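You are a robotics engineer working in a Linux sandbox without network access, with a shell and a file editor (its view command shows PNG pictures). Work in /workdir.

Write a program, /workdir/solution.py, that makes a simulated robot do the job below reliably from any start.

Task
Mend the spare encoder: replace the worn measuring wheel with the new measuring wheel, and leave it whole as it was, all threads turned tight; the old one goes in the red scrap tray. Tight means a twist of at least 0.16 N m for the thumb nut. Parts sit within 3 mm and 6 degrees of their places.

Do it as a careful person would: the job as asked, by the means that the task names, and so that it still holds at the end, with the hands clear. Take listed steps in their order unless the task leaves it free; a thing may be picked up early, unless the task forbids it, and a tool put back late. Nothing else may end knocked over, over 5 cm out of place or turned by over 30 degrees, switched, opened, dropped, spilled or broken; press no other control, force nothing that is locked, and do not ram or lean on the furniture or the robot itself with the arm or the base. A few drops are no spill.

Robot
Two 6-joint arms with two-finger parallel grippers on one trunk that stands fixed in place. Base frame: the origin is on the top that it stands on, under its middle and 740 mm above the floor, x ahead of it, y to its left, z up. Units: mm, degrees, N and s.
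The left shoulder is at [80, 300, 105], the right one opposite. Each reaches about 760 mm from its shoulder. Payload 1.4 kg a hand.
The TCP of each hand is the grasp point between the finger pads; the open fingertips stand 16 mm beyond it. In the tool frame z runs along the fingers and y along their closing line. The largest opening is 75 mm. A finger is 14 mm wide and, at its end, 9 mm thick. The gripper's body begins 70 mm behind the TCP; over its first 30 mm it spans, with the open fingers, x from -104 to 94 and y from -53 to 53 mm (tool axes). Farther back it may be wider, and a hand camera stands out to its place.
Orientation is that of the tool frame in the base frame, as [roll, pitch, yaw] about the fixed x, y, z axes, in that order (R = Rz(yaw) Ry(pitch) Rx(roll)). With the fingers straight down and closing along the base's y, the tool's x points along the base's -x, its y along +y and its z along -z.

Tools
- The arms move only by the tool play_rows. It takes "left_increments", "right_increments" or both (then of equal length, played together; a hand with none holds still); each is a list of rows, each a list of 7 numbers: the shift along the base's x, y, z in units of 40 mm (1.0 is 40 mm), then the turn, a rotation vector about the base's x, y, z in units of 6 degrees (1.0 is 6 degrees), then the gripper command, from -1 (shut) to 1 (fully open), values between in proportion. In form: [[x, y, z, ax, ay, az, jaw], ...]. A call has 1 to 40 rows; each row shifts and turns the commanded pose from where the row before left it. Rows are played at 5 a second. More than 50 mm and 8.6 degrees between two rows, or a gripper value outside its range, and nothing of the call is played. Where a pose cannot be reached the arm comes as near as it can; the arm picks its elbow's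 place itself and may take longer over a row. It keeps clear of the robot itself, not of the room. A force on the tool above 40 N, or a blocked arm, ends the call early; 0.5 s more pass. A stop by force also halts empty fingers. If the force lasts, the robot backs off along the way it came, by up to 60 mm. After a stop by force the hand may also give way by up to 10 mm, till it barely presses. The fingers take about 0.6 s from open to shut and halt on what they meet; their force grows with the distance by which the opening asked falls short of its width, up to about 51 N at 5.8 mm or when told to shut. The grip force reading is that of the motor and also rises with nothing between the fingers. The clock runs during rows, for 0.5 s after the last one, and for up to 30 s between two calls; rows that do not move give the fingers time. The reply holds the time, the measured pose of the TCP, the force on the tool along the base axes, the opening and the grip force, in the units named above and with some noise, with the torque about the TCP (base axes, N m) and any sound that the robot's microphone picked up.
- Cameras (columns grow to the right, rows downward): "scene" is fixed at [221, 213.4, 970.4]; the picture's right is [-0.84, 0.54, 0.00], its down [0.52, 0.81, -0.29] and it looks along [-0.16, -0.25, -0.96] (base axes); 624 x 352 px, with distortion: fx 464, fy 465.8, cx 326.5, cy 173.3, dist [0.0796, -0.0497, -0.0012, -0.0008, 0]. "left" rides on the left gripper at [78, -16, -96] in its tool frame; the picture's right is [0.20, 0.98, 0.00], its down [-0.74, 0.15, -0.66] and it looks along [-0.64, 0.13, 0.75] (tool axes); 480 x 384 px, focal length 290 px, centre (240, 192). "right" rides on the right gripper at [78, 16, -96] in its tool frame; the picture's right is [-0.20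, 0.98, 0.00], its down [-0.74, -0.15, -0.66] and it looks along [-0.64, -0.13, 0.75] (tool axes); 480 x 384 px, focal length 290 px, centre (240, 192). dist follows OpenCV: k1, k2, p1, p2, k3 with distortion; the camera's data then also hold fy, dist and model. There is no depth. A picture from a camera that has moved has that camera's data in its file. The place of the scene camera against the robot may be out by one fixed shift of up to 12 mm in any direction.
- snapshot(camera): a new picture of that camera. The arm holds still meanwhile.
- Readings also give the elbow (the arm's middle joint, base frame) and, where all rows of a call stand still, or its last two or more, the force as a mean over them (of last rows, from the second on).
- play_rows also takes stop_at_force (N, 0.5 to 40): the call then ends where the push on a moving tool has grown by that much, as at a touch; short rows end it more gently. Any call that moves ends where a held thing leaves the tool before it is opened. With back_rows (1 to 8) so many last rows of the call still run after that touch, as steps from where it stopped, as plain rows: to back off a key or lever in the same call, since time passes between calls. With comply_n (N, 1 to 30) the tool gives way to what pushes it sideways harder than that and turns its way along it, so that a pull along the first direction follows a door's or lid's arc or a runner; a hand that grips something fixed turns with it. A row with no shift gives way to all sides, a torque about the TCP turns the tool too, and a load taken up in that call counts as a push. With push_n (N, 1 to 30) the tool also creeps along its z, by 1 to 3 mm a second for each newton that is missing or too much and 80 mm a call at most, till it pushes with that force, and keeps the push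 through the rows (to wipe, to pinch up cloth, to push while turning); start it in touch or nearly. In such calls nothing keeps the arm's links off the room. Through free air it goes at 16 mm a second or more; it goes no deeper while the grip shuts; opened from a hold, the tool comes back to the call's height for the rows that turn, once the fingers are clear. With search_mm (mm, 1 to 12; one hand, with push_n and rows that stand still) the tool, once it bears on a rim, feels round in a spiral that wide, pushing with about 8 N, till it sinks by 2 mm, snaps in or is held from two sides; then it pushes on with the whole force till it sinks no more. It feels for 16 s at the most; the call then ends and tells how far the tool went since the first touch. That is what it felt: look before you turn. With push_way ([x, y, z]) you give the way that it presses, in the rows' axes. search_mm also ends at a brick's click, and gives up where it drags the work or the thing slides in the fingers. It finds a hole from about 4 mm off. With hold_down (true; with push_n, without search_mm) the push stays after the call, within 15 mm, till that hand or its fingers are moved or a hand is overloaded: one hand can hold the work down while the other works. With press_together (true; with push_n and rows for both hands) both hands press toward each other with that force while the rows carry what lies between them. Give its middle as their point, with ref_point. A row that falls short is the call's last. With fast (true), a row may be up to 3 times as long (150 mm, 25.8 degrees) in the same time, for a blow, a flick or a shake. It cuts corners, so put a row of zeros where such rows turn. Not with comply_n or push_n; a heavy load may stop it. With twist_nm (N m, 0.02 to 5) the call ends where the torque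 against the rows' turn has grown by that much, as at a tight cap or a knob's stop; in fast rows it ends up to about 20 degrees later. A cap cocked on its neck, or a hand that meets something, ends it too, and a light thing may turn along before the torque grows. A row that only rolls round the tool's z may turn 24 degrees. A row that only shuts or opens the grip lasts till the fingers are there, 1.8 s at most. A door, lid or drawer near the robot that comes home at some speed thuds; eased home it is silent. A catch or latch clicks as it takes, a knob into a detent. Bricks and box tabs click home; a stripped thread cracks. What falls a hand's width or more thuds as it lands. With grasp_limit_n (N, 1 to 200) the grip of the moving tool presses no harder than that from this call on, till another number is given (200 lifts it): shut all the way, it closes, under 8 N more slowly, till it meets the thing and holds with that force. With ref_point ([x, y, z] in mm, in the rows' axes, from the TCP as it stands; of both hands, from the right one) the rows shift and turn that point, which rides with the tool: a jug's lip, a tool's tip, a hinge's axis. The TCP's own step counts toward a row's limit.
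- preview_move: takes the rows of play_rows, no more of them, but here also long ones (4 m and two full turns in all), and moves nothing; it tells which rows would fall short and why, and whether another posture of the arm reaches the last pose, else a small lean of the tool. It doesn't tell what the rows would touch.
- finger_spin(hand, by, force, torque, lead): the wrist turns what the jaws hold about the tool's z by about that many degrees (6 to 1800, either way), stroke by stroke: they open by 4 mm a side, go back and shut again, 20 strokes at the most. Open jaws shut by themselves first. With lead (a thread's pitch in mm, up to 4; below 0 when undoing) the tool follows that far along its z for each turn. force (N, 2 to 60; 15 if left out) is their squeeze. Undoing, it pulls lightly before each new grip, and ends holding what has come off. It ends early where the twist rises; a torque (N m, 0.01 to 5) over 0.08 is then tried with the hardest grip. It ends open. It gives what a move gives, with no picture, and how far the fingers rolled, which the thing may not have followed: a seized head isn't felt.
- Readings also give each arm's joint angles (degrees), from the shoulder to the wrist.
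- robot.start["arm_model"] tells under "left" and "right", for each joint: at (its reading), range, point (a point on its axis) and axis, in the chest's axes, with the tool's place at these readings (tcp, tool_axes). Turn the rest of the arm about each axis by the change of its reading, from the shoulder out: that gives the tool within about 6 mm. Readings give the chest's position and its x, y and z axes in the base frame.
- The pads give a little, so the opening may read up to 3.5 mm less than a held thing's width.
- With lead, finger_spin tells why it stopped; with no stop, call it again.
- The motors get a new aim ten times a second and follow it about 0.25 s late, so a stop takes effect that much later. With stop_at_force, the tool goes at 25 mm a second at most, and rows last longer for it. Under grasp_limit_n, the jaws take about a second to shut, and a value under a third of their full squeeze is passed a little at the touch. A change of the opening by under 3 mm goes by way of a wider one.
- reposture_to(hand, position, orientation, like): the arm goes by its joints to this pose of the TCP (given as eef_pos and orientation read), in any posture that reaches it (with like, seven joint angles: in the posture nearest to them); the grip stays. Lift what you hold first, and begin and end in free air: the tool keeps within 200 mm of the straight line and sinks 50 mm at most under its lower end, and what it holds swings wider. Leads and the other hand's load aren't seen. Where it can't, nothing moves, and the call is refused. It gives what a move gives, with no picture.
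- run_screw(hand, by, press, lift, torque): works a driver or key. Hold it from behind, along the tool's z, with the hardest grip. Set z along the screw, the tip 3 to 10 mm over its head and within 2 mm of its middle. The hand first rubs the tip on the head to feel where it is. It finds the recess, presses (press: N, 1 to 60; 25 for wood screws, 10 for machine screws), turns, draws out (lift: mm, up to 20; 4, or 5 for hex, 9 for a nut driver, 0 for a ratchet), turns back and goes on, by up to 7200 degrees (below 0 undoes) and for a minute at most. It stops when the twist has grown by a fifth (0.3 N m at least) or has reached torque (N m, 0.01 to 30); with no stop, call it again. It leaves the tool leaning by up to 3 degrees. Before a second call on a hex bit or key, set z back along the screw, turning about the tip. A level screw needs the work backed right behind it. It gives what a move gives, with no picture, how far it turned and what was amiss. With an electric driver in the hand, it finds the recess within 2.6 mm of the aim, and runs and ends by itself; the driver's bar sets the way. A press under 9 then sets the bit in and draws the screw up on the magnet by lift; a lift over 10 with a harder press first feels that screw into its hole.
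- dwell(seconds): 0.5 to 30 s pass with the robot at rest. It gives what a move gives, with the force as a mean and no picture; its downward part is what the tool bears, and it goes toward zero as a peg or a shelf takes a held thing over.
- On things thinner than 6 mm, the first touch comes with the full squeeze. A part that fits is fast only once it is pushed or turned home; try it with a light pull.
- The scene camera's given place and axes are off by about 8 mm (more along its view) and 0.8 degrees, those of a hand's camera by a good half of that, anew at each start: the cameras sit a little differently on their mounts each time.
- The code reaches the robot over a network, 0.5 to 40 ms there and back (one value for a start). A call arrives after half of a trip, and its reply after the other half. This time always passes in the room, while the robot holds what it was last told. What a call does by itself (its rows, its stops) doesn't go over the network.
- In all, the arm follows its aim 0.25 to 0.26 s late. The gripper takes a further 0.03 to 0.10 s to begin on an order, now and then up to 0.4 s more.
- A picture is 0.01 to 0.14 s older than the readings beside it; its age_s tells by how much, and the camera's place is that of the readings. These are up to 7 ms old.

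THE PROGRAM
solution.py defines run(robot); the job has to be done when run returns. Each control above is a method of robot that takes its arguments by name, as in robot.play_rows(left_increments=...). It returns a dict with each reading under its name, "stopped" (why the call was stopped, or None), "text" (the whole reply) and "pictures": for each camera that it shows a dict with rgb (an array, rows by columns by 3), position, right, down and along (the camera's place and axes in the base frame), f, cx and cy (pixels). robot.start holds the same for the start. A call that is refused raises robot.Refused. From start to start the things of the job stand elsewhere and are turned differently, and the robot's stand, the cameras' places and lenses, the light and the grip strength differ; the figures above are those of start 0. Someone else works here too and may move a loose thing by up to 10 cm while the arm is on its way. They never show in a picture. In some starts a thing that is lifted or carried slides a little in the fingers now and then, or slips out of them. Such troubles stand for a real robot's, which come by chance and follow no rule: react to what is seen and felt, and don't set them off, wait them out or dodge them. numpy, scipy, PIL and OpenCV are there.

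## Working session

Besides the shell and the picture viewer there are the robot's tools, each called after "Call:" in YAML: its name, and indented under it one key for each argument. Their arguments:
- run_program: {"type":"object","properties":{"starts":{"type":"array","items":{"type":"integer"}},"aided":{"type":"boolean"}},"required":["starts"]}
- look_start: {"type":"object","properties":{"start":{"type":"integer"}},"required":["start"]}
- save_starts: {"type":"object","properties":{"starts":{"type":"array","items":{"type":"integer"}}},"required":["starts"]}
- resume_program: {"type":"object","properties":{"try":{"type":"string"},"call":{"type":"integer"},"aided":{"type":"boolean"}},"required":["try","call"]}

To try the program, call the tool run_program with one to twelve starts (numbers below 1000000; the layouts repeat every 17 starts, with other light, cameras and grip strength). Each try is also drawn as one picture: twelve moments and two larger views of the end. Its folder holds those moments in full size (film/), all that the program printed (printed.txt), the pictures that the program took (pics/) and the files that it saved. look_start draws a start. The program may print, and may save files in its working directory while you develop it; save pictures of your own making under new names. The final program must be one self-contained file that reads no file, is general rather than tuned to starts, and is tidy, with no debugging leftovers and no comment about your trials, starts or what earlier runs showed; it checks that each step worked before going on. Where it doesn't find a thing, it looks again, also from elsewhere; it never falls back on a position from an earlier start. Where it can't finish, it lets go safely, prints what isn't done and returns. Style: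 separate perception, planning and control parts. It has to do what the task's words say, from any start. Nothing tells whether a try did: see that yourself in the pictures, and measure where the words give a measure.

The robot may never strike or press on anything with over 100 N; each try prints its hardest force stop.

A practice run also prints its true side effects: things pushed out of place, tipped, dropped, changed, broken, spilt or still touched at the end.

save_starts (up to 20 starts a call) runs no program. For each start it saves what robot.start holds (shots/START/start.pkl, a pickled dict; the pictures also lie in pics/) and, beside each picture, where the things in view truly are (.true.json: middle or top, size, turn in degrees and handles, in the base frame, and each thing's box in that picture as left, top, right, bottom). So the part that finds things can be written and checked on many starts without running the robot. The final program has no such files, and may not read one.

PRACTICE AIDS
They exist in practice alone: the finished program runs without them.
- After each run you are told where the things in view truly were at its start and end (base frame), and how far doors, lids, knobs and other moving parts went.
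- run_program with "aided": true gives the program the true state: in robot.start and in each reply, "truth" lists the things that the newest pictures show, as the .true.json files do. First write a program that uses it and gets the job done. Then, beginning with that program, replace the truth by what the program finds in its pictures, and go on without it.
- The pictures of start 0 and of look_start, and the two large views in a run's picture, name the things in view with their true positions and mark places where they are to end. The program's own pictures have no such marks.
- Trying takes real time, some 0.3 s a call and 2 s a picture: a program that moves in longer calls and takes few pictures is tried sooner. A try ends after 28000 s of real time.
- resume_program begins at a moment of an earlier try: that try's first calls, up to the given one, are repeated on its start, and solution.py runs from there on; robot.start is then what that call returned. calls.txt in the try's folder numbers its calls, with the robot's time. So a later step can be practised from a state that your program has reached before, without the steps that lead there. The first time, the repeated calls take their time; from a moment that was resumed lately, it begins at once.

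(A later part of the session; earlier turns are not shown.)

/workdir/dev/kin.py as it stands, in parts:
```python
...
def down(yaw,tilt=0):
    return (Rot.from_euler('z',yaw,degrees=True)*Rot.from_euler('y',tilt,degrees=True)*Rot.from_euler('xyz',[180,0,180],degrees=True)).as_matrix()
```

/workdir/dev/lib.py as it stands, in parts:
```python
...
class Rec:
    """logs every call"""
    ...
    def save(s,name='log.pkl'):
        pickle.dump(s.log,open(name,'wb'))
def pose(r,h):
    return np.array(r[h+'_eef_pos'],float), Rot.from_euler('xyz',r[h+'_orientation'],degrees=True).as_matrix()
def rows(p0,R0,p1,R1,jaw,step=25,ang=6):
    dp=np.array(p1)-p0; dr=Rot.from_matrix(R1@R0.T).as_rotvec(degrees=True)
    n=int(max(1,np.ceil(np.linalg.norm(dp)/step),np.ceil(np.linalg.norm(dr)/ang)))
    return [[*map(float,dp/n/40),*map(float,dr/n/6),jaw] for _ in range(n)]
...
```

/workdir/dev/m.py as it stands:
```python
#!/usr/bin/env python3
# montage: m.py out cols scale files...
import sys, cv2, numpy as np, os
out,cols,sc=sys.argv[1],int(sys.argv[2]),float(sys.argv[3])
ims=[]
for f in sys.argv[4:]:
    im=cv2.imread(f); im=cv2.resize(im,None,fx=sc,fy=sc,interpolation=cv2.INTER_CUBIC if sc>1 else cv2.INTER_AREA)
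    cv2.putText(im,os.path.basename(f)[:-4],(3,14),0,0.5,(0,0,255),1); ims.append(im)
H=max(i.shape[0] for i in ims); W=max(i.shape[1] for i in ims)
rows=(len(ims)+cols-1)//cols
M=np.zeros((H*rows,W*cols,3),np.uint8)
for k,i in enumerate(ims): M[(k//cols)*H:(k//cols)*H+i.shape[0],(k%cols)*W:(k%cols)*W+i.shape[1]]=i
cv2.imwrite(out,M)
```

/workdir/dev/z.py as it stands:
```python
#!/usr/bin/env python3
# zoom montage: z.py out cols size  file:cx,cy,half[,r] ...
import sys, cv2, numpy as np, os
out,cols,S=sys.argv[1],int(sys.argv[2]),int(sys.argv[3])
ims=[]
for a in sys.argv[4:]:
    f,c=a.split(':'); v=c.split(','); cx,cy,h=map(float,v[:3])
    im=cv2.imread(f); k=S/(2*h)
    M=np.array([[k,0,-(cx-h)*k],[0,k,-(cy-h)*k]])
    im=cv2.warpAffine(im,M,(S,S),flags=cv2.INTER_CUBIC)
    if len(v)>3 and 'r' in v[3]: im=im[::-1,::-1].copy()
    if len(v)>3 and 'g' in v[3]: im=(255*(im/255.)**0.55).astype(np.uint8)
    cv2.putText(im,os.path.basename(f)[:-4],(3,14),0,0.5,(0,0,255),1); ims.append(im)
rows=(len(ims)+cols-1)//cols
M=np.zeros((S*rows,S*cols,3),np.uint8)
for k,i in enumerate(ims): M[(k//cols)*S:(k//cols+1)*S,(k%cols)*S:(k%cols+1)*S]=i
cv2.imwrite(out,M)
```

```bash
cd /workdir; grep -E "^(left|skip)" runs/004_start0/printed.txt | head -16 | cut -c1-170; cd runs/004_start0/pics; ls *.png | tr '\n' ' '; ../../../dev/m.py /workdir/dev/v.png 5 0.62 $(ls *left.png *right.png | grep -v ^000)
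```

```text
left (200, 140, 160) -50 0 t2.6 p[199.6, 140.0, 160.7] o[-179.4, 0.6, 129.9] F[-1.7, 2.3, -2.0] M
left (130, 30, 165) -75 0 t4.5 p[128.4, 31.6, 164.6] o[-179.5, 0.5, 105.4] F[0.8, -0.1, 0.1] M[-
left (130, -10, 165) -75 0 t5.7 p[130.3, -9.4, 163.9] o[-179.5, 0.7, 104.8] F[1.8, 1.2, -0.9] M[-
left (130, -40, 150) -75 0 t6.8 p[130.0, -39.0, 150.1] o[-179.5, 0.4, 104.8] F[0.1, 5.8, -2.3] M[
left (130, 0, 150) -45 0 t8.6 p[127.8, -0.4, 148.1] o[-180.0, -0.7, 134.3] F[0.8, -5.2, 2.1] M[
left (130, 0, 150) -105 0 t11.3 p[130.6, -0.4, 148.5] o[-179.7, -0.2, 75.4] F[1.9, -3.5, 2.7] M[
left (130, 30, 150) -15 0 t15.1 p[129.5, 29.5, 148.1] o[179.5, -0.5, 164.3] F[1.5, -4.3, 2.2] M[
left (130, 30, 150) 25 0 t17.2 p[130.2, 27.9, 149.3] o[179.9, 0.0, -155.7] F[1.3, -3.7, 0.8] M[
left (130, 30, 150) -75 0 t21.4 p[130.6, 31.6, 150.1] o[180.0, 0.1, 105.7] F[0.7, 2.6, -2.0] M[-
left (130, 30, 160) -75 -20 t22.9 p[130.0, 29.5, 159.5] o[-179.6, 19.4, 105.5] F[0.3, -3.7, 2.9] M
skip (130, 0, 160) -75 15 left hand would fall short: row 5, 6 (row 5: joint 4 at its end (1 is at the shoulder); short by 5.0 mm and 6.0 degrees; no clear posture reache
left (140, 60, 150) -75 -30 t24.1 p[138.7, 59.2, 149.9] o[-180.0, 29.5, 105.3] F[-1.0, -4.3, 3.4] 
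left (140, 100, 120) -75 -45 t25.4 p[140.6, 99.8, 121.3] o[-179.9, 44.9, 105.3] F[-0.6, -2.0, 2.8] 
skip (160, 100, 90) -75 -50 left hand would fall short: row 1, 2 (row 1: the arm would meet the robot's body; short by 14.0 mm and 2.0 degrees; another posture of the arm
left (160, 100, 160) -75 -10 t27.4 p[158.1, 101.0, 159.6] o[-179.5, 10.3, 105.3] F[-2.2, 3.9, -3.3]
left (200, 140, 160) -50 0 t29.1 p[198.7, 140.1, 159.3] o[-179.6, 0.3, 129.4] F[-2.7, 2.0, -3.1] 
000_left.png 000_right.png 000_scene.png 003_left.png 006_left.png 010_left.png 013_left.png 016_left.png 020_left.png 023_left.png 027_left.png 030_left.png 034_left.png 038_left.png 041_left.png 045_left.png 049_left.png 054_right.png 062_right.png 065_right.png 069_right.png 072_right.png 076_right.png 079_right.png 083_right.png 086_right.png 089_right.png 
```

View /workdir/dev/v.png

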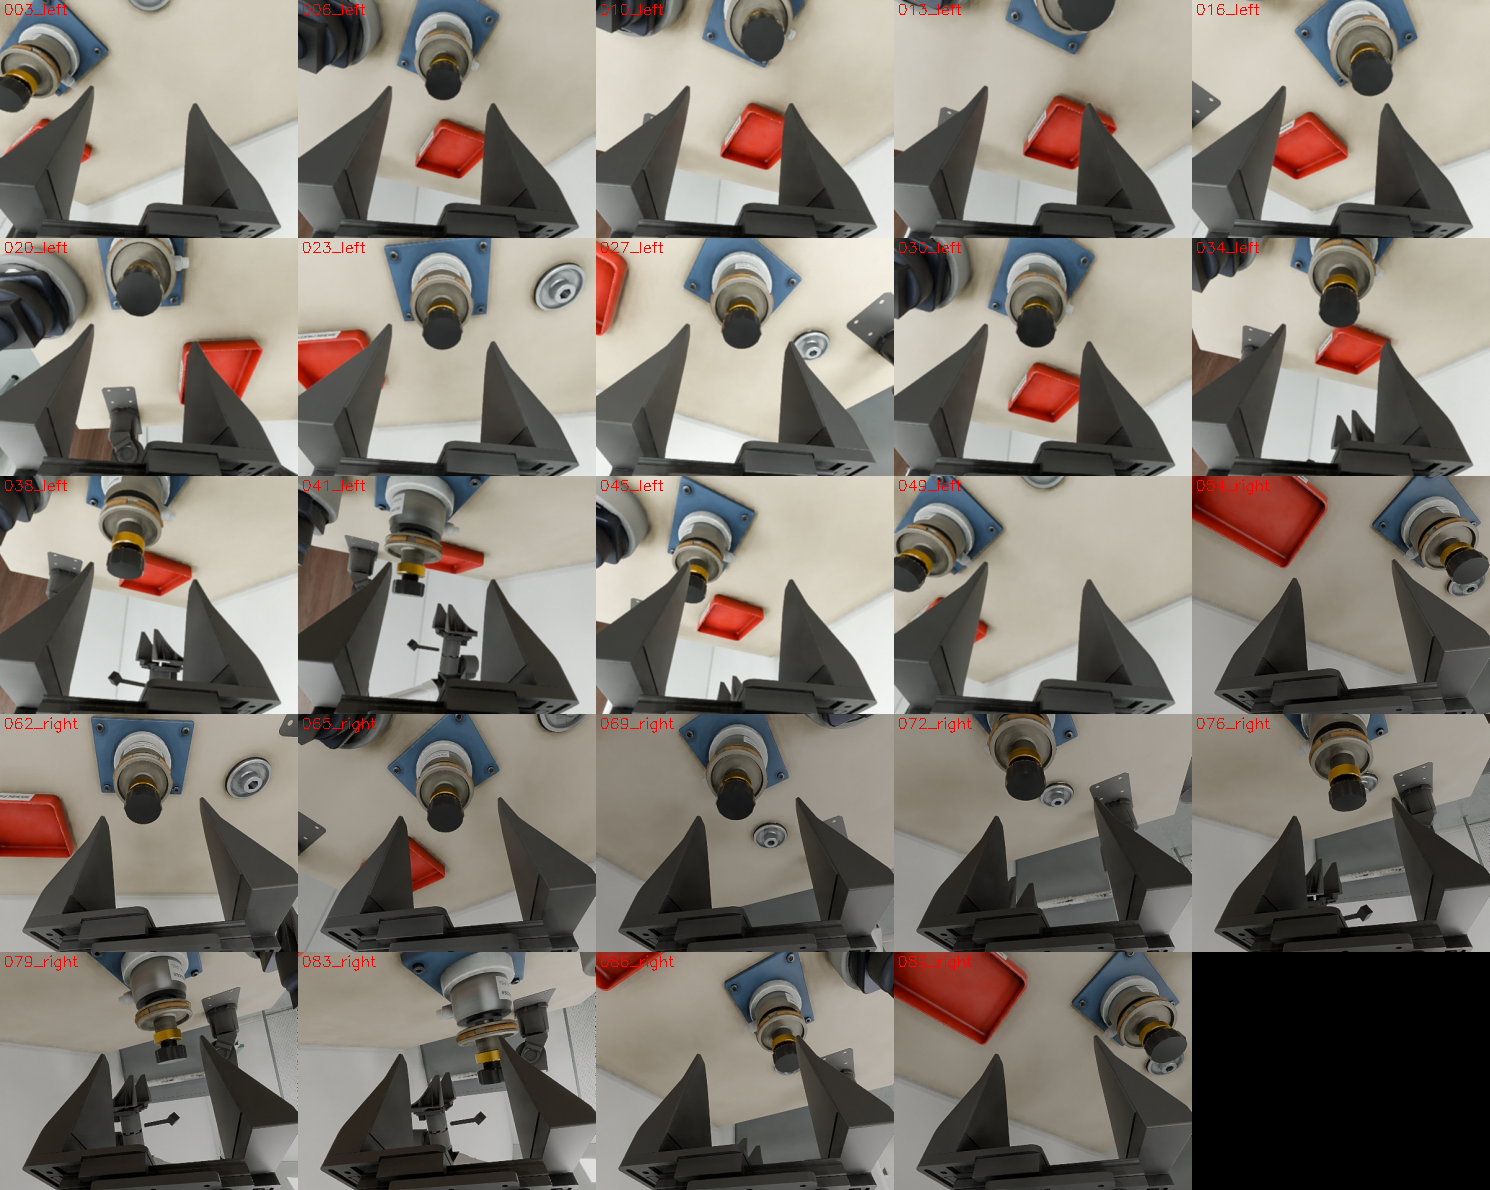

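```bash
cd /workdir/runs/004_start0/pics; ../../../dev/z.py /workdir/dev/v.png 2 720 062_right.png:230,90,90,g 079_right.png:260,90,100,g
```

```text
(no output)
```

View /workdir/dev/v.png

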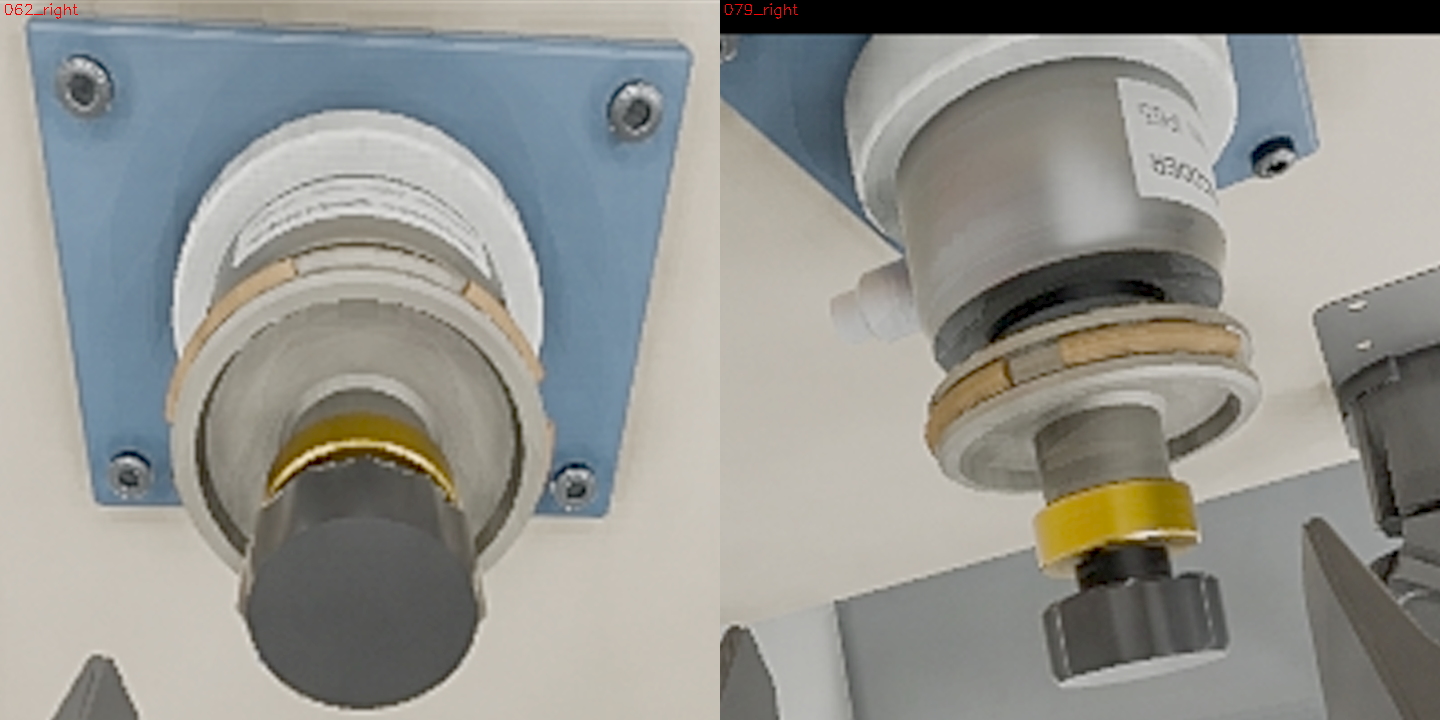

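```bash
cd /workdir; cat > dev/t2.py <<'E'
import pickle,sys; sys.path.insert(0,'/workdir/dev')
from lib import *
import cv2
ims=[]
for s in range(17):
    st=pickle.load(open(f'/workdir/shots/{s}/start.pkl','rb'))
    o=f'{s} '
    for h in('left','right'):
        c=st['pictures'][h]; p,R=pose(st,h)
        o+=f"{c['rgb'].shape[:2]} f{c['f']} {c['cx']},{c['cy']} {c.get('dist','')} {c.get('model','')} {R.T@(c['position']-p)} {R.T@c['along']} | "
    print(o, st['pictures']['scene'].get('model'))
    if s<12: ims.append(cv2.resize(st['pictures']['left']['rgb'],None,fx=.6,fy=.6))
cv2.imwrite('dev/v.png',np.vstack([np.hstack(ims[i:i+4]) for i in (0,4,8)])[:,:,::-1])
E
python3 dev/t2.py
```

```text
0 (384, 480) f289.9 240.0,192.0   [ 78.69 -17.91 -96.75] [-0.64  0.13  0.75] | (384, 480) f289.9 240.0,192.0   [ 78.28  16.2  -95.64] [-0.64 -0.13  0.75] |  radial
1 (384, 480) f289.9 240.0,192.0   [ 77.6  -15.11 -96.79] [-0.64  0.13  0.75] | (384, 480) f289.9 240.0,192.0   [ 78.32  16.14 -96.24] [-0.64 -0.13  0.75] |  radial
2 (384, 480) f289.9 240.0,192.0   [ 78.79 -18.05 -96.92] [-0.64  0.13  0.76] | (384, 480) f289.9 240.0,192.0   [ 78.2   16.39 -95.71] [-0.64 -0.13  0.75] |  radial
3 (384, 480) f289.9 240.0,192.0   [ 77.39 -14.41 -97.2 ] [-0.64  0.13  0.76] | (384, 480) f289.9 240.0,192.0   [ 78.03  16.5  -95.84] [-0.64 -0.13  0.76] |  radial
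4 (384, 480) f289.9 240.0,192.0   [ 77.25 -16.64 -96.78] [-0.64  0.13  0.75] | (384, 480) f289.9 240.0,192.0   [ 78.1   16.18 -96.26] [-0.64 -0.13  0.75] |  radial
5 (384, 480) f289.9 240.0,192.0   [ 80.08 -15.84 -97.1 ] [-0.64  0.13  0.75] | (384, 480) f289.9 240.0,192.0   [ 78.52  16.21 -96.11] [-0.64 -0.13  0.75] |  radial
6 (384, 480) f289.9 240.0,192.0   [ 76.98 -17.04 -97.01] [-0.64  0.13  0.75] | (384, 480) f289.9 240.0,192.0   [ 77.92  16.31 -95.81] [-0.64 -0.13  0.75] |  radial
7 (384, 480) f289.9 240.0,192.0   [ 79.51 -15.97 -96.58] [-0.64  0.13  0.75] | (384, 480) f289.9 240.0,192.0   [ 78.26  16.27 -96.21] [-0.64 -0.13  0.75] |  radial
8 (384, 480) f289.9 240.0,192.0   [ 76.17 -16.08 -96.77] [-0.64  0.13  0.75] | (384, 480) f289.9 240.0,192.0   [ 78.17  16.27 -95.93] [-0.64 -0.13  0.75] |  radial
9 (384, 480) f289.9 240.0,192.0   [ 76.79 -15.71 -96.8 ] [-0.64  0.13  0.75] | (384, 480) f289.9 240.0,192.0   [ 78.09  16.17 -96.05] [-0.64 -0.13  0.75] |  radial
10 (384, 480) f289.9 240.0,192.0   [ 78.16 -14.55 -96.79] [-0.64  0.13  0.76] | (384, 480) f289.9 240.0,192.0   [ 78.49  16.27 -95.91] [-0.64 -0.13  0.75] |  radial
11 (384, 480) f289.9 240.0,192.0   [ 76.76 -16.11 -96.77] [-0.64  0.13  0.75] | (384, 480) f289.9 240.0,192.0   [ 78.6   15.97 -95.93] [-0.64 -0.13  0.75] |  radial
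12 (384, 480) f289.9 240.0,192.0   [ 76.91 -16.21 -96.7 ] [-0.64  0.13  0.75] | (384, 480) f289.9 240.0,192.0   [ 78.16  16.18 -96.4 ] [-0.64 -0.13  0.75] |  radial
13 (384, 480) f289.9 240.0,192.0   [ 78.27 -17.82 -96.98] [-0.64  0.13  0.75] | (384, 480) f289.9 240.0,192.0   [ 78.08  16.04 -96.16] [-0.64 -0.13  0.75] |  radial
14 (384, 480) f289.9 240.0,192.0   [ 79.61 -17.31 -96.7 ] [-0.64  0.13  0.75] | (384, 480) f289.9 240.0,192.0   [ 78.44  16.28 -95.82] [-0.64 -0.13  0.75] |  radial
15 (384, 480) f289.9 240.0,192.0   [ 78.19 -14.84 -97.21] [-0.64  0.13  0.75] | (384, 480) f289.9 240.0,192.0   [ 78.21  16.31 -96.28] [-0.64 -0.13  0.75] |  radial
16 (384, 480) f289.9 240.0,192.0   [ 78.97 -18.13 -95.29] [-0.64  0.13  0.75] | (384, 480) f289.9 240.0,192.0   [ 78.36  16.11 -96.04] [-0.64 -0.13  0.75] |  radial
```

View /workdir/dev/v.png

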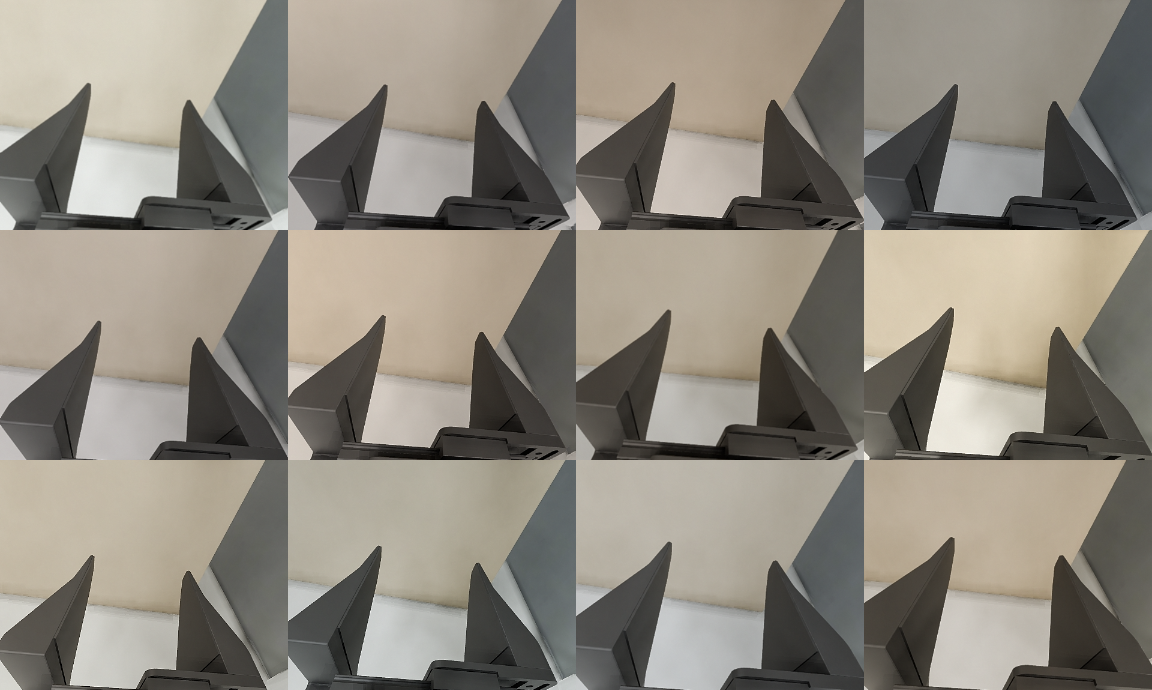

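```bash
cd /workdir; cat > dev/vis.py <<'E'
import numpy as np, cv2, pickle
from scipy.spatial.transform import Rotation as Rot
from scipy.optimize import least_squares
from scipy.ndimage import map_coordinates
class Cam:
    def __init__(s,pic=None):
        if pic is None: return
        R=np.array([pic['right'],pic['down'],pic['along']],float).T
        s.R=Rot.from_matrix(R).as_matrix(); s.p=np.array(pic['position'],float)
        s.f=np.array([pic['f'],pic.get('fy',pic['f'])]); s.c=np.array([pic['cx'],pic['cy']])-0.5
        s.dist=np.array(pic['dist'],float) if 'dist' in pic else None
        s.rgb=pic['rgb']
    def moved(s,x):
        c=Cam(); c.__dict__.update(s.__dict__)
        c.p=s.p+x[:3]; c.R=Rot.from_rotvec(x[3:6],degrees=True).as_matrix()@s.R
        return c
    def proj(s,P):
        Q=(np.asarray(P,float)-s.p)@s.R; u=Q[...,:2]/Q[...,2:]
        if s.dist is not None:
            k1,k2,p1,p2,k3=s.dist; x,y=u[...,0],u[...,1]; r=x*x+y*y; g=1+r*(k1+r*(k2+r*k3))
            u=np.stack([x*g+2*p1*x*y+p2*(r+2*x*x),y*g+p1*(r+2*y*y)+2*p2*x*y],-1)
        return u*s.f+s.c
    def ray(s,uv):
        u=(np.asarray(uv,float)-s.c)/s.f
        if s.dist is not None:
            u=cv2.undistortPoints(u.reshape(-1,1,2),np.eye(3),s.dist).reshape(u.shape)
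        return np.concatenate([u,np.ones(u.shape[:-1]+(1,))],-1)@s.R.T
    def onplane(s,uv,z):
        d=s.ray(uv); return s.p+d*((z-s.p[2])/d[...,2:])
def ortho(cam,c,z,half,res):
    g=np.arange(-half,half,res)+res/2
    X,Y=np.meshgrid(c[0]+g,c[1]-g)
    uv=cam.proj(np.stack([X,Y,np.full_like(X,z)],-1)).astype(np.float32)
    return cv2.remap(cam.rgb,uv[...,0],uv[...,1],cv2.INTER_CUBIC)
def shots(path):
    """[(hand, reading, pic)] from a log"""
    L=pickle.load(open(path,'rb')); out=[]; last=None
    for n,k,o in L:
        if 'left_eef_pos' in o: last=o
        if n=='snapshot': out.append((k['camera'],last,o['pictures'][k['camera']]))
    return out
E
cat > dev/t3.py <<'E'
import sys; sys.path.insert(0,'/workdir/dev')
from lib import *; from vis import *
S=shots('runs/004_start0/log.pkl')
cam=Cam(S[15][2]); print(S[15][0],cam.p)
uv=np.array([(146.5,5.5),(313,12.5),(164,125.5),(291.7,129.2),(160.7,22),(299,27.7),(172.2,118.7),(283.5,121.7),(230.2,153.2)])
def model(g):
    a,b,sx,sy=g
    return np.array([(-a,-b,8),(-a,b,8),(a,-b,8),(a,b,8),(-sx,-sy,11),(-sx,sy,11),(sx,-sy,11),(sx,sy,11),(0,0,121)])+[130,30,0]
for b in (56,58,60,62,65):
    r=least_squares(lambda x:(cam.moved(x).proj(model([x[6],b,x[7],x[8]]))-uv).ravel(),[0,0,0,0,0,0,50,40,50])
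    print(b,r.x,np.abs(r.fun).max())
for s in (11,12,13,15,3):
    st=pickle.load(open(f'shots/{s}/start.pkl','rb')); c=Cam(st['pictures']['scene'])
    o=ortho(c,(130,30),8,100,0.5).astype(float)
    m=((o[...,2]-o[...,0])>10).astype(np.uint8)
    cs,_=cv2.findContours(m,cv2.RETR_EXTERNAL,cv2.CHAIN_APPROX_NONE); k=max(cs,key=cv2.contourArea)
    print(s,np.array(cv2.minAreaRect(k)[1])/2,cv2.minAreaRect(k)[2])
E
python3 dev/t3.py
```

```text
right [ 50.9  17.3 247. ]
56 [ 6.12 10.6  -8.51  1.32  2.03 -3.94 44.06 35.34 47.34] 0.8068238297261132
58 [-1.6  10.38 -1.81  1.39  0.85 -3.92 45.91 36.88 49.05] 0.5835870476292371
60 [-9.63 10.14  4.68  1.47 -0.34 -3.9  47.81 38.47 50.76] 0.4554913536459253
62 [-17.96   9.9   10.94   1.54  -1.52  -3.88  49.75  40.1   52.46] 0.4066691041538206
65 [-30.96   9.51  19.89   1.65  -3.27  -3.85  52.75  42.62  55.  ] 0.773356888907216
11 [ 91.5 115.5] 0.0
12 [118.45  94.79] 89.34146118164062
13 [ 93.88 119.42] 0.34724292159080505
15 [117.41  93.38] 89.18154907226562
3 [121.5  97.5] 90.0
```

```bash
cd /workdir; cat >> dev/vis.py <<'E'

def channels(rgb):
    f=rgb.astype(np.float32)+4
    L=np.log(f)
    return dict(lum=f.mean(2)/60, blue=(L[...,2]-L[...,0])*2, gold=(L[...,:2].mean(2)-L[...,2])*1.5)
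def circle(r,z,n=72,c=(0,0)):
    a=np.arange(n)*2*np.pi/n; O=np.stack([np.cos(a),np.sin(a),0*a],1)
    return O*r+[c[0],c[1],z], np.stack([-np.sin(a),np.cos(a),0*a],1), O
def hidden(P,eye,cyls,margin=0.0):
    """points P hidden from eye by upright cylinders (r,z0,z1) about the origin"""
    h=np.zeros(len(P),bool); D=eye-P
    for r,z0,z1 in cyls:
        t0=np.maximum((z0-P[:,2])/D[:,2],0); t1=(z1-P[:,2])/D[:,2]
        t=np.clip(-(P[:,:2]*D[:,:2]).sum(1)/(D[:,:2]**2).sum(1),t0,np.maximum(t1,t0))
        d=np.linalg.norm(P[:,:2]+t[:,None]*D[:,:2],axis=1)
        own=(np.abs(np.linalg.norm(P[:,:2],axis=1)-r)<1.5)&(P[:,2]>z0-1)&(P[:,2]<z1+1)
        h|=(t1>0)&(d<r+margin)&~own
    return h
def find_edges(ch,uv,nrm,reach,pol):
    s=np.arange(-reach-1.5,reach+1.51,0.5); tg=nrm[:,::-1]*[1,-1]
    prof=0
    for k in (-1,0,1):
        q=uv[:,None]+s[None,:,None]*nrm[:,None]+k*tg[:,None]
        prof=prof+map_coordinates(ch,[q[...,1],q[...,0]],order=1,mode='nearest')/3
    g=(prof[:,4:]+prof[:,3:-1]-prof[:,1:-3]-prof[:,:-4])/2; s=s[2:-2]
    g=np.abs(g) if pol==0 else g*pol
    sc=g*np.exp(-0.5*(s/reach)**2); sc[:,1:-1]*=(g[:,1:-1]>=g[:,:-2])&(g[:,1:-1]>=g[:,2:]); sc[:,[0,-1]]=0
    i=np.clip(sc.argmax(1),1,len(s)-2); n=np.arange(len(uv))
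    a,b,c=g[n,i-1],g[n,i],g[n,i+1]
    off=s[i]+0.5*np.clip(0.5*(a-c)/np.minimum(a-2*b+c,-1e-6),-1,1)
    return off,np.where(sc[n,i]>0,b,0)
E
cat > dev/ba.py <<'E'
import sys; sys.path.insert(0,'/workdir/dev')
from lib import *; from vis import *
C=np.array([130,30,0.])
G=dict(a=48,b=60,h=8,ab=48,bb=60,fr=36,fz=18,frb=36,nr=16.5,wrt=15,wrb=15,wzb=90,rr=31,rz=76,ri=27.5)
def curves(g,eye):
    out=[]
    for ax,sg in ((0,1),(0,-1),(1,1),(1,-1)):
        half=(g['a'],g['b']); front=eye[ax]*sg>(48,60)[ax]
        if front: half=(g['ab'],g['bb'])
        t=np.linspace(-.9,.9,24); P=np.zeros((24,3)); P[:,ax]=sg*half[ax]; P[:,1-ax]=t*half[1-ax]; P[:,2]=0 if front else g['h']
        T=np.zeros((24,3)); T[:,1-ax]=1; O=np.zeros((24,3)); O[:,ax]=sg
        out.append(('plate'+'tb'[int(front)],P,T,O,np.ones(24,bool),'blue',-1))
    def cyl(name,r,z,r0,front,ch,pol,n=48):
        P,T,O=circle(r,z,n); f=(O[:,:2]@eye[:2]>r0)
        out.append((name,P,T,O,np.ones(n,bool) if front is None else f==front,ch,pol))
    cyl('flt',g['fr'],g['fz'],36,False,'blue',1); cyl('flb',g['frb'],g['h'],36,True,'blue',1)
    cyl('nut',g['nr'],121,16,False,'lum',1,36)
    cyl('wab',g['wrb'],g['wzb'],15,True,'gold',-1,36)
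    cyl('rim',g['rr'],g['rz'],31,False,'lum',0)
    return out
OCC=[(36,8,18),(29,18,58),(32,66,76),(12,76,90),(15,90,100),(17,108,121)]
def fingermask(rgb_list):
    m=np.max([r.mean(2)/np.median(r.mean(2)[:150]) for r in rgb_list],0)<0.62
    m[:120]=False
    return cv2.dilate(m.astype(np.uint8),np.ones((11,11)))>0
def measure(cam,ch,g,reach,mask):
    eye=cam.p-C; M=[]
    for k,(name,P,T,O,ok,c,pol) in enumerate(curves(g,eye)):
        uv=cam.proj(P+C); t=cam.proj(P+C+T*.1)-uv; t/=np.linalg.norm(t,axis=1)[:,None]; n=t[:,::-1]*[1,-1]
        n*=np.sign(((cam.proj(P+C+O*.1)-uv)*n).sum(1))[:,None]
        ok=ok&~hidden(P,eye,OCC,2.0)&(uv>3).all(1)&(uv<[476,380]).all(1)
        ok[ok]&=~mask[uv[ok,1].astype(int),uv[ok,0].astype(int)]
        i=np.where(ok)[0]
        if not len(i): continue
        off,st=find_edges(ch[c],uv[i],n[i],reach,pol); j=st>0.12
        M.append((k,name,i[j],(uv[i]+n[i]*off[:,None])[j],n[i][j]))
    return eye,M
def resid(cam,g,m):
    cv=curves(g,m[0])
    return np.concatenate([((cam.proj(cv[k][1][i]+C)-q)*n).sum(1) for k,_,i,q,n in m[1]])
if __name__=='__main__':
    S=shots('runs/004_start0/log.pkl')
    masks={h:fingermask([p['rgb'] for hh,_,p in S if hh==h]) for h in('left','right')}
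    cams=[Cam(p) for _,_,p in S]; chs=[channels(c.rgb) for c in cams]
    X=[]
    for (h,r,p),cam,ch in zip(S,cams,chs):
        best=None
        for x0 in ([0,0,0,0,0,0],[-9,10,4,1.5,0,-3.9],[0,0,0,3,0,0],[0,0,0,-3,0,0],[0,0,0,0,3,0],[0,0,0,0,-3,0]):
            x=np.array(x0,float)
            for reach in (16,10,6,3,2):
                m=measure(cam.moved(x),ch,G,reach,masks[h])
                x=least_squares(lambda x:np.r_[resid(cam.moved(x),G,m),x[:3]/10,x[3:]/4],x,loss='soft_l1',f_scale=reach/6,max_nfev=8).x
            sc=(np.abs(resid(cam.moved(x),G,m))<0.8).sum()
            if best is None or sc>best[0]: best=(sc,x)
        X.append(best[1]); print(h,best,flush=True)
    pickle.dump(X,open('dev/X0.pkl','wb'))
E
time python3 dev/ba.py
```

```text
left (np.int64(79), array([ 4.05, 11.08, -1.54, -0.54, -0.04, -0.37]))
left (np.int64(82), array([ 3.26,  1.7 , -0.24,  0.93, -0.68, -0.37]))
left (np.int64(60), array([-9.02,  5.27, 11.78,  1.25, -3.52, -0.13]))
left (np.int64(50), array([ 4.36,  0.57, -2.04,  1.24, -0.64, -0.78]))
left (np.int64(76), array([ 0.89,  4.17, -1.8 ,  1.04, -0.57, -1.23]))
left (np.int64(60), array([ 4.05, -1.55, -0.34,  1.33, -0.76, -0.79]))
left (np.int64(88), array([-3.22,  5.5 , -2.03,  1.06, -0.93, -1.21]))
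left (np.int64(81), array([-4.99,  3.24, -2.61,  1.07, -0.5 , -0.78]))
left (np.int64(81), array([ 3.14,  2.89, -0.5 ,  0.75, -0.82, -0.43]))
left (np.int64(61), array([-2.  ,  7.76,  2.01,  0.97, -1.31,  0.91]))
left (np.int64(51), array([-0.58, 16.01, -9.87, -2.92, -1.72, -0.15]))
left (np.int64(64), array([  5.81,  14.04, -13.34,  -2.16,  -2.41,  -1.84]))
left (np.int64(99), array([ 3.77, 12.94, -2.87, -0.99, -0.51, -0.62]))
left (np.int64(79), array([ 3.11, 11.28, -1.31, -0.56, -0.25, -0.77]))
right (np.int64(109), array([-12.48,  -0.04,   2.72,   2.59,  -0.83,  -4.29]))
right (np.int64(113), array([-10.21,   9.34,   4.7 ,   1.67,  -0.38,  -3.9 ]))
right (np.int64(110), array([-8.24, 10.14,  6.72,  1.71, -0.59, -3.68]))
right (np.int64(90), array([-15.16,   5.26,   1.88,   1.31,  -0.66,  -4.02]))
right (np.int64(60), array([-19.03,   1.15,   6.07,   1.39,   0.33,  -4.72]))
right (np.int64(63), array([-19.92,  -2.87,   4.56,   2.11,   0.6 ,  -3.86]))
right (np.int64(50), array([-11.26, -10.42,  -5.24,   4.75,   1.01,  -0.69]))
right (np.int64(58), array([-13.68,  -5.16,   3.69,   2.18,   1.49,  -2.13]))
right (np.int64(100), array([-13.75,  -1.29,   2.13,   2.32,   0.06,  -3.77]))
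right (np.int64(110), array([-14.96,   0.29,   3.49,   2.35,  -1.15,  -3.94]))
real	0m46.371s
user	0m46.225s
sys	0m0.279s
```

```bash
cd /workdir; cat > dev/ba2.py <<'E'
import sys; sys.path.insert(0,'/workdir/dev')
from ba import *
S=shots('runs/004_start0/log.pkl')
masks={h:fingermask([p['rgb'] for hh,_,p in S if hh==h]) for h in('left','right')}
cams=[Cam(p) for _,_,p in S]; chs=[channels(c.rgb) for c in cams]
X=np.array(pickle.load(open('dev/X0.pkl','rb')))
use=[i for i in range(len(S)) if i not in (2,10,11,20)]
free=['a','b','h','ab','bb','fr','fz','frb','nr','wrb','rr','rz']
g=dict(G); X0=X.copy()
from scipy.sparse import lil_matrix
for reach in (4,3,2,2):
    Ms={i:measure(cams[i].moved(X[i]),chs[i],g,reach,masks[S[i][0]]) for i in use}
    def f(v):
        gg=dict(g); gg.update(zip(free,v[:len(free)])); x=v[len(free):].reshape(-1,6)
        return np.concatenate([np.r_[resid(cams[i].moved(x[k]),gg,Ms[i]),x[k][:3]/30,x[k][3:]/10] for k,i in enumerate(use)])
    v=np.r_[[g[k] for k in free],X[use].ravel()]
    for it in range(4):
        r=f(v); J=np.zeros((len(r),len(v))); 
        own=np.concatenate([np.full(sum(len(m[2]) for m in Ms[i][1])+6,k) for k,i in enumerate(use)])
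        for j in range(len(free)):
            d=v.copy(); d[j]+=1e-3; J[:,j]=(f(d)-r)/1e-3
        for j in range(6):
            d=v.copy(); d[len(free)+j::6]+=1e-3; J[np.arange(len(r)),len(free)+own*6+j]=(f(d)-r)/1e-3
        w=1/(1+(r/0.5)**2)
        v=v-np.linalg.solve(J.T@(J*w[:,None])+1e-4*np.eye(len(v)),J.T@(w*r))
    g.update(zip(free,v[:len(free)])); X[use]=v[len(free):].reshape(-1,6)
    print({k:round(float(g[k]),2) for k in free},np.median(np.abs(r)))
tiles=[]
for i in use:
    cam=cams[i].moved(X[i]); p,R=pose(S[i][1],S[i][0])
    dR=Rot.from_rotvec(X[i][3:],degrees=True).as_matrix()
    print(i,S[i][0],X[i],'tcp err',cam.p+dR@(p-cams[i].p)-p)
    if i in (6,8,12,15,17,22):
        c=cam.proj(C+[0,0,50])-110; im=cv2.warpAffine(cam.rgb,np.array([[2.2,0,-c[0]*2.2],[0,2.2,-c[1]*2.2]]),(484,484),flags=cv2.INTER_CUBIC)
        cv=curves(g,Ms[i][0])
        for k,name,j,q,n in Ms[i][1]:
            for a,b in zip(cam.proj(cv[k][1][j]+C),q):
                cv2.circle(im,tuple(((a-c)*2.2).round().astype(int)),1,(0,255,0),-1); cv2.circle(im,tuple(((b-c)*2.2).round().astype(int)),1,(255,0,0),-1)
        tiles.append(im)
cv2.imwrite('dev/v.png',np.vstack([np.hstack(tiles[:3]),np.hstack(tiles[3:])])[:,:,::-1])
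pickle.dump((g,X),open('dev/X1.pkl','wb'))
E
time python3 dev/ba2.py
```

```text
{'a': 48.41, 'b': 60.36, 'h': 7.66, 'ab': 47.92, 'bb': 60.18, 'fr': 37.38, 'fz': 20.13, 'frb': 36.76, 'nr': 15.92, 'wrb': 14.29, 'rr': 31.08, 'rz': 75.8} 0.16075315688400632
{'a': 48.33, 'b': 60.27, 'h': 7.81, 'ab': 47.85, 'bb': 60.06, 'fr': 37.3, 'fz': 21.21, 'frb': 36.75, 'nr': 15.83, 'wrb': 14.26, 'rr': 31.0, 'rz': 75.89} 0.14482556223068857
{'a': 48.35, 'b': 60.29, 'h': 7.78, 'ab': 47.88, 'bb': 60.11, 'fr': 37.32, 'fz': 21.37, 'frb': 36.78, 'nr': 15.82, 'wrb': 14.3, 'rr': 30.98, 'rz': 75.96} 0.14082108577764504
{'a': 48.36, 'b': 60.31, 'h': 7.78, 'ab': 47.9, 'bb': 60.13, 'fr': 37.33, 'fz': 21.46, 'frb': 36.79, 'nr': 15.82, 'wrb': 14.32, 'rr': 30.98, 'rz': 75.98} 0.13841702182518245
0 left [ 2.2  11.12  0.49 -0.31 -0.51 -0.46] tcp err [ 2.64 10.09  1.32]
1 left [ 2.52  4.18 -0.03  0.54 -0.87 -0.68] tcp err [ 3.15  4.64 -0.13]
3 left [ 2.72  1.71 -1.64  0.96 -0.99 -0.74] tcp err [ 3.49  2.87 -2.19]
4 left [-1.78  4.3  -1.72  0.97 -1.13 -1.  ] tcp err [-0.6   4.78 -1.11]
5 left [ 4.05  0.61 -0.1   0.87 -0.76 -0.73] tcp err [ 4.38  2.15 -1.32]
6 left [-4.34  5.51 -2.03  1.03 -1.14 -1.1 ] tcp err [-2.47  5.7  -0.47]
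7 left [-7.7   2.24 -2.7   1.3  -1.04 -0.99] tcp err [-5.1   3.28 -0.36]
8 left [ 2.81  4.4  -0.44  0.54 -0.94 -0.76] tcp err [ 3.48  4.81 -0.48]
9 left [ 2.28  7.59 -1.32  0.57 -1.33 -0.9 ] tcp err [ 2.3   7.55 -1.26]
12 left [ 2.49 11.55 -1.21 -0.49 -0.8  -0.66] tcp err [ 2.65 10.39  0.09]
13 left [ 1.72 11.05  0.57 -0.3  -0.61 -0.84] tcp err [2.   9.62 1.5 ]
14 right [-12.42   1.58   4.38   2.05  -0.99  -4.  ] tcp err [-7.06  0.58  7.38]
15 right [-11.29   9.46   4.67   1.64  -0.61  -3.9 ] tcp err [-9.71  6.73  5.76]
16 right [-9.14 11.02  6.68  1.56 -0.77 -3.62] tcp err [-10.7    9.47   6.33]
17 right [-15.03   4.02   2.27   1.45  -0.62  -3.78] tcp err [-9.17  4.04  4.51]
18 right [-15.76   1.53   3.14   1.65   0.35  -3.49] tcp err [-10.06   0.86   5.76]
19 right [-17.53  -0.96   3.36   2.01   0.59  -3.17] tcp err [-11.92  -1.87   6.75]
21 right [-14.7   -7.08   4.49   1.94   1.05  -2.12] tcp err [-10.37  -8.68   7.65]
22 right [-14.81  -0.61   3.99   1.93  -0.22  -3.65] tcp err [-8.82 -0.37  7.15]
23 right [-13.41   2.07   4.58   1.83  -0.98  -3.61] tcp err [-8.42  1.26  7.33]
real	0m9.018s
user	0m10.547s
sys	0m0.309s
```

View /workdir/dev/v.png

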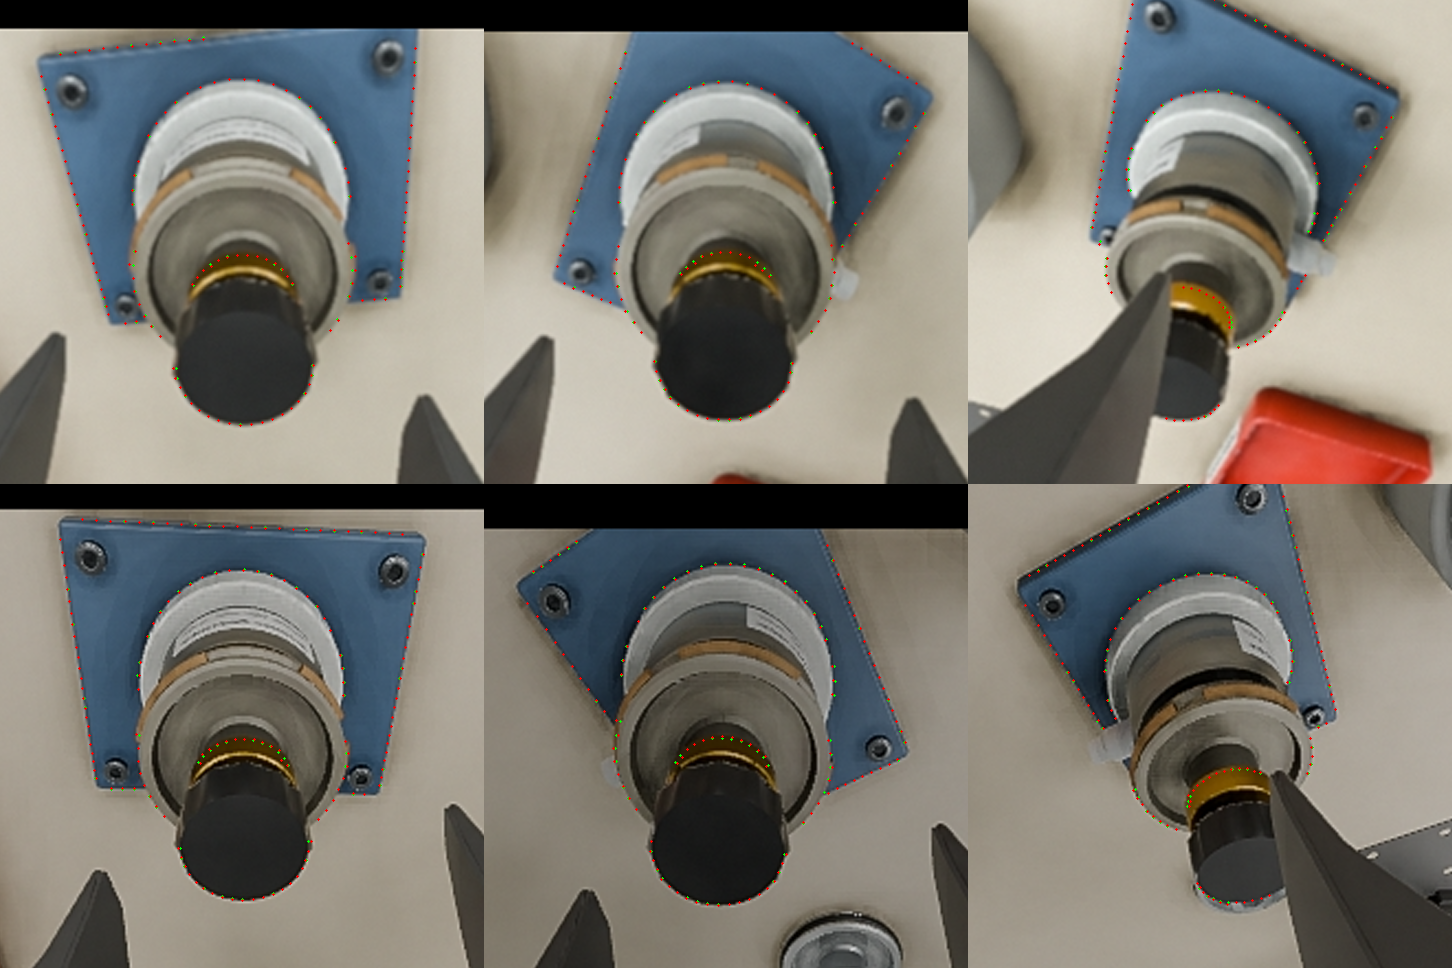

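```bash
cd /workdir; cat > solution.py <<'E'
import sys; sys.path.insert(0,'/workdir/dev')
from lib import *
def run(robot):
    rb=Rec(robot)
    kw={}
    for h,sg in (('left',1),('right',-1)):
        p,R=pose(rb.last,h)
        kw[h+'_increments']=(rows(p,R,(200,sg*180,110),down(-sg*45),1,step=10,ang=6)+[[0]*6+[1]]*20)[:18]
    rb.play_rows(**kw)
    for w in (75,50,25,0):
        j=w/37.5-1
        r=rb.play_rows(left_increments=[[0]*6+[j]]*5,right_increments=[[0]*6+[j]]*5)
        print(r['left_grip_width'],r['right_grip_width'],r['left_grasp_force'])
        rb.snapshot(camera='left'); rb.snapshot(camera='right')
    rb.save()
E
```

```text
(no output)
```

Call:
run_program:
  starts: [0,3,7]
  aided: true

```text
start 0: the program ran to its end; ended at 11 s after 13 calls; force stops 0; side effects: none; picture: runs/005_start0/film.png
truly, at the start (base frame, mm): new measuring wheel middle [151.0, 184.0, 12.0], turned -57.0 degrees; thumb nut middle [130.0, 30.0, 111.0], turned -90.0 degrees; worn measuring wheel middle [130.0, 30.0, 78.0], turned -90.0 degrees; red scrap tray top [245.0, -165.0, 4.0], turned -91.0 degrees; scrap tray middle [245.0, -165.0, 14.0], turned -91.0 degrees
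truly, at the end (base frame, mm): new measuring wheel middle [151.0, 184.0, 12.0], turned -57.0 degrees; thumb nut middle [130.0, 30.0, 111.0], turned -90.0 degrees; worn measuring wheel middle [130.0, 30.0, 78.0], turned -90.0 degrees; red scrap tray top [245.0, -165.0, 4.0], turned -91.0 degrees; scrap tray middle [245.0, -165.0, 14.0], turned -91.0 degrees
75.0 75.2 0.0
49.9 49.9 0.1
25.0 24.8 0.1
0.0 0.1 39.2

start 3: the program ran to its end; ended at 11 s after 13 calls; force stops 0; side effects: none; picture: runs/005_start3/film.png
truly, at the start (base frame, mm): new measuring wheel middle [-1.0, 140.0, 12.0], turned -55.0 degrees; thumb nut middle [130.0, 30.0, 111.0], turned -90.0 degrees; worn measuring wheel middle [130.0, 30.0, 78.0], turned -90.0 degrees; red scrap tray top [108.0, -138.0, 4.0], turned -98.0 degrees; scrap tray middle [108.0, -138.0, 14.0], turned -98.0 degrees
truly, at the end (base frame, mm): new measuring wheel middle [-1.0, 140.0, 12.0], turned -55.0 degrees; thumb nut middle [130.0, 30.0, 111.0], turned -90.0 degrees; worn measuring wheel middle [130.0, 30.0, 78.0], turned -90.0 degrees; red scrap tray top [108.0, -138.0, 4.0], turned -98.0 degrees; scrap tray middle [108.0, -138.0, 14.0], turned -98.0 degrees
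74.7 74.9 0.0
49.8 50.1 0.1
24.7 24.9 0.1
0.0 0.0 45.8

start 7: the program ran to its end; ended at 11 s after 13 calls; force stops 0; side effects: none; picture: runs/005_start7/film.png
truly, at the start (base frame, mm): new measuring wheel middle [32.0, 167.0, 12.0], turned -81.0 degrees; thumb nut middle [130.0, 30.0, 111.0], turned -90.0 degrees; worn measuring wheel middle [130.0, 30.0, 78.0], turned -90.0 degrees; red scrap tray top [203.0, -133.0, 4.0], turned -91.0 degrees; scrap tray middle [203.0, -133.0, 14.0], turned -91.0 degrees
truly, at the end (base frame, mm): new measuring wheel middle [32.0, 167.0, 12.0], turned -81.0 degrees; thumb nut middle [130.0, 30.0, 111.0], turned -90.0 degrees; worn measuring wheel middle [130.0, 30.0, 78.0], turned -90.0 degrees; red scrap tray top [203.0, -133.0, 4.0], turned -91.0 degrees; scrap tray middle [203.0, -133.0, 14.0], turned -91.0 degrees
75.0 75.0 0.1
50.3 50.0 0.0
24.9 24.7 0.0
0.0 0.0 40.2
```

Call:
save_starts:
  starts: [17,18,19,20,21,22,23,24,25,26,27,28,29,30,31,32,33,34,35,36]

```text
shots/17: start.pkl, pics/000_scene.true.json, pics/000_right.true.json, pics/000_left.true.json
shots/18: start.pkl, pics/000_scene.true.json, pics/000_right.true.json, pics/000_left.true.json
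shots/19: start.pkl, pics/000_scene.true.json, pics/000_right.true.json, pics/000_left.true.json
shots/20: start.pkl, pics/000_scene.true.json, pics/000_right.true.json, pics/000_left.true.json
shots/21: start.pkl, pics/000_scene.true.json, pics/000_right.true.json, pics/000_left.true.json
shots/22: start.pkl, pics/000_scene.true.json, pics/000_right.true.json, pics/000_left.true.json
shots/23: start.pkl, pics/000_scene.true.json, pics/000_right.true.json, pics/000_left.true.json
shots/24: start.pkl, pics/000_scene.true.json, pics/000_right.true.json, pics/000_left.true.json
shots/25: start.pkl, pics/000_scene.true.json, pics/000_right.true.json, pics/000_left.true.json
shots/26: start.pkl, pics/000_scene.true.json, pics/000_right.true.json, pics/000_left.true.json
shots/27: start.pkl, pics/000_scene.true.json, pics/000_right.true.json, pics/000_left.true.json
shots/28: start.pkl, pics/000_scene.true.json, pics/000_right.true.json, pics/000_left.true.json
shots/29: start.pkl, pics/000_scene.true.json, pics/000_right.true.json, pics/000_left.true.json
shots/30: start.pkl, pics/000_scene.true.json, pics/000_right.true.json, pics/000_left.true.json
shots/31: start.pkl, pics/000_scene.true.json, pics/000_right.true.json, pics/000_left.true.json
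shots/32: start.pkl, pics/000_scene.true.json, pics/000_right.true.json, pics/000_left.true.json
shots/33: start.pkl, pics/000_scene.true.json, pics/000_right.true.json, pics/000_left.true.json
shots/34: start.pkl, pics/000_scene.true.json, pics/000_right.true.json, pics/000_left.true.json
shots/35: start.pkl, pics/000_scene.true.json, pics/000_right.true.json, pics/000_left.true.json
shots/36: start.pkl, pics/000_scene.true.json, pics/000_right.true.json, pics/000_left.true.json
```

```bash
cd /workdir/runs/005_start0/pics; ls *.png | tr '\n' ' '; R=($(ls *right.png | grep -v ^000)); L=($(ls *left.png | grep -v ^000)); ../../../dev/z.py /workdir/dev/v.png 4 360 ${R[0]}:240,240,150,g ${R[1]}:240,240,150,g ${R[3]}:240,240,150,g ${R[3]}:250,170,40,g ${L[0]}:240,240,150,g ${L[1]}:240,240,150,g ${L[3]}:240,240,150,g ${R[0]}:330,160,40,g
```

```text
000_left.png 000_right.png 000_scene.png 004_left.png 005_right.png 007_left.png 008_right.png 010_left.png 011_right.png 014_left.png 015_right.png 
```

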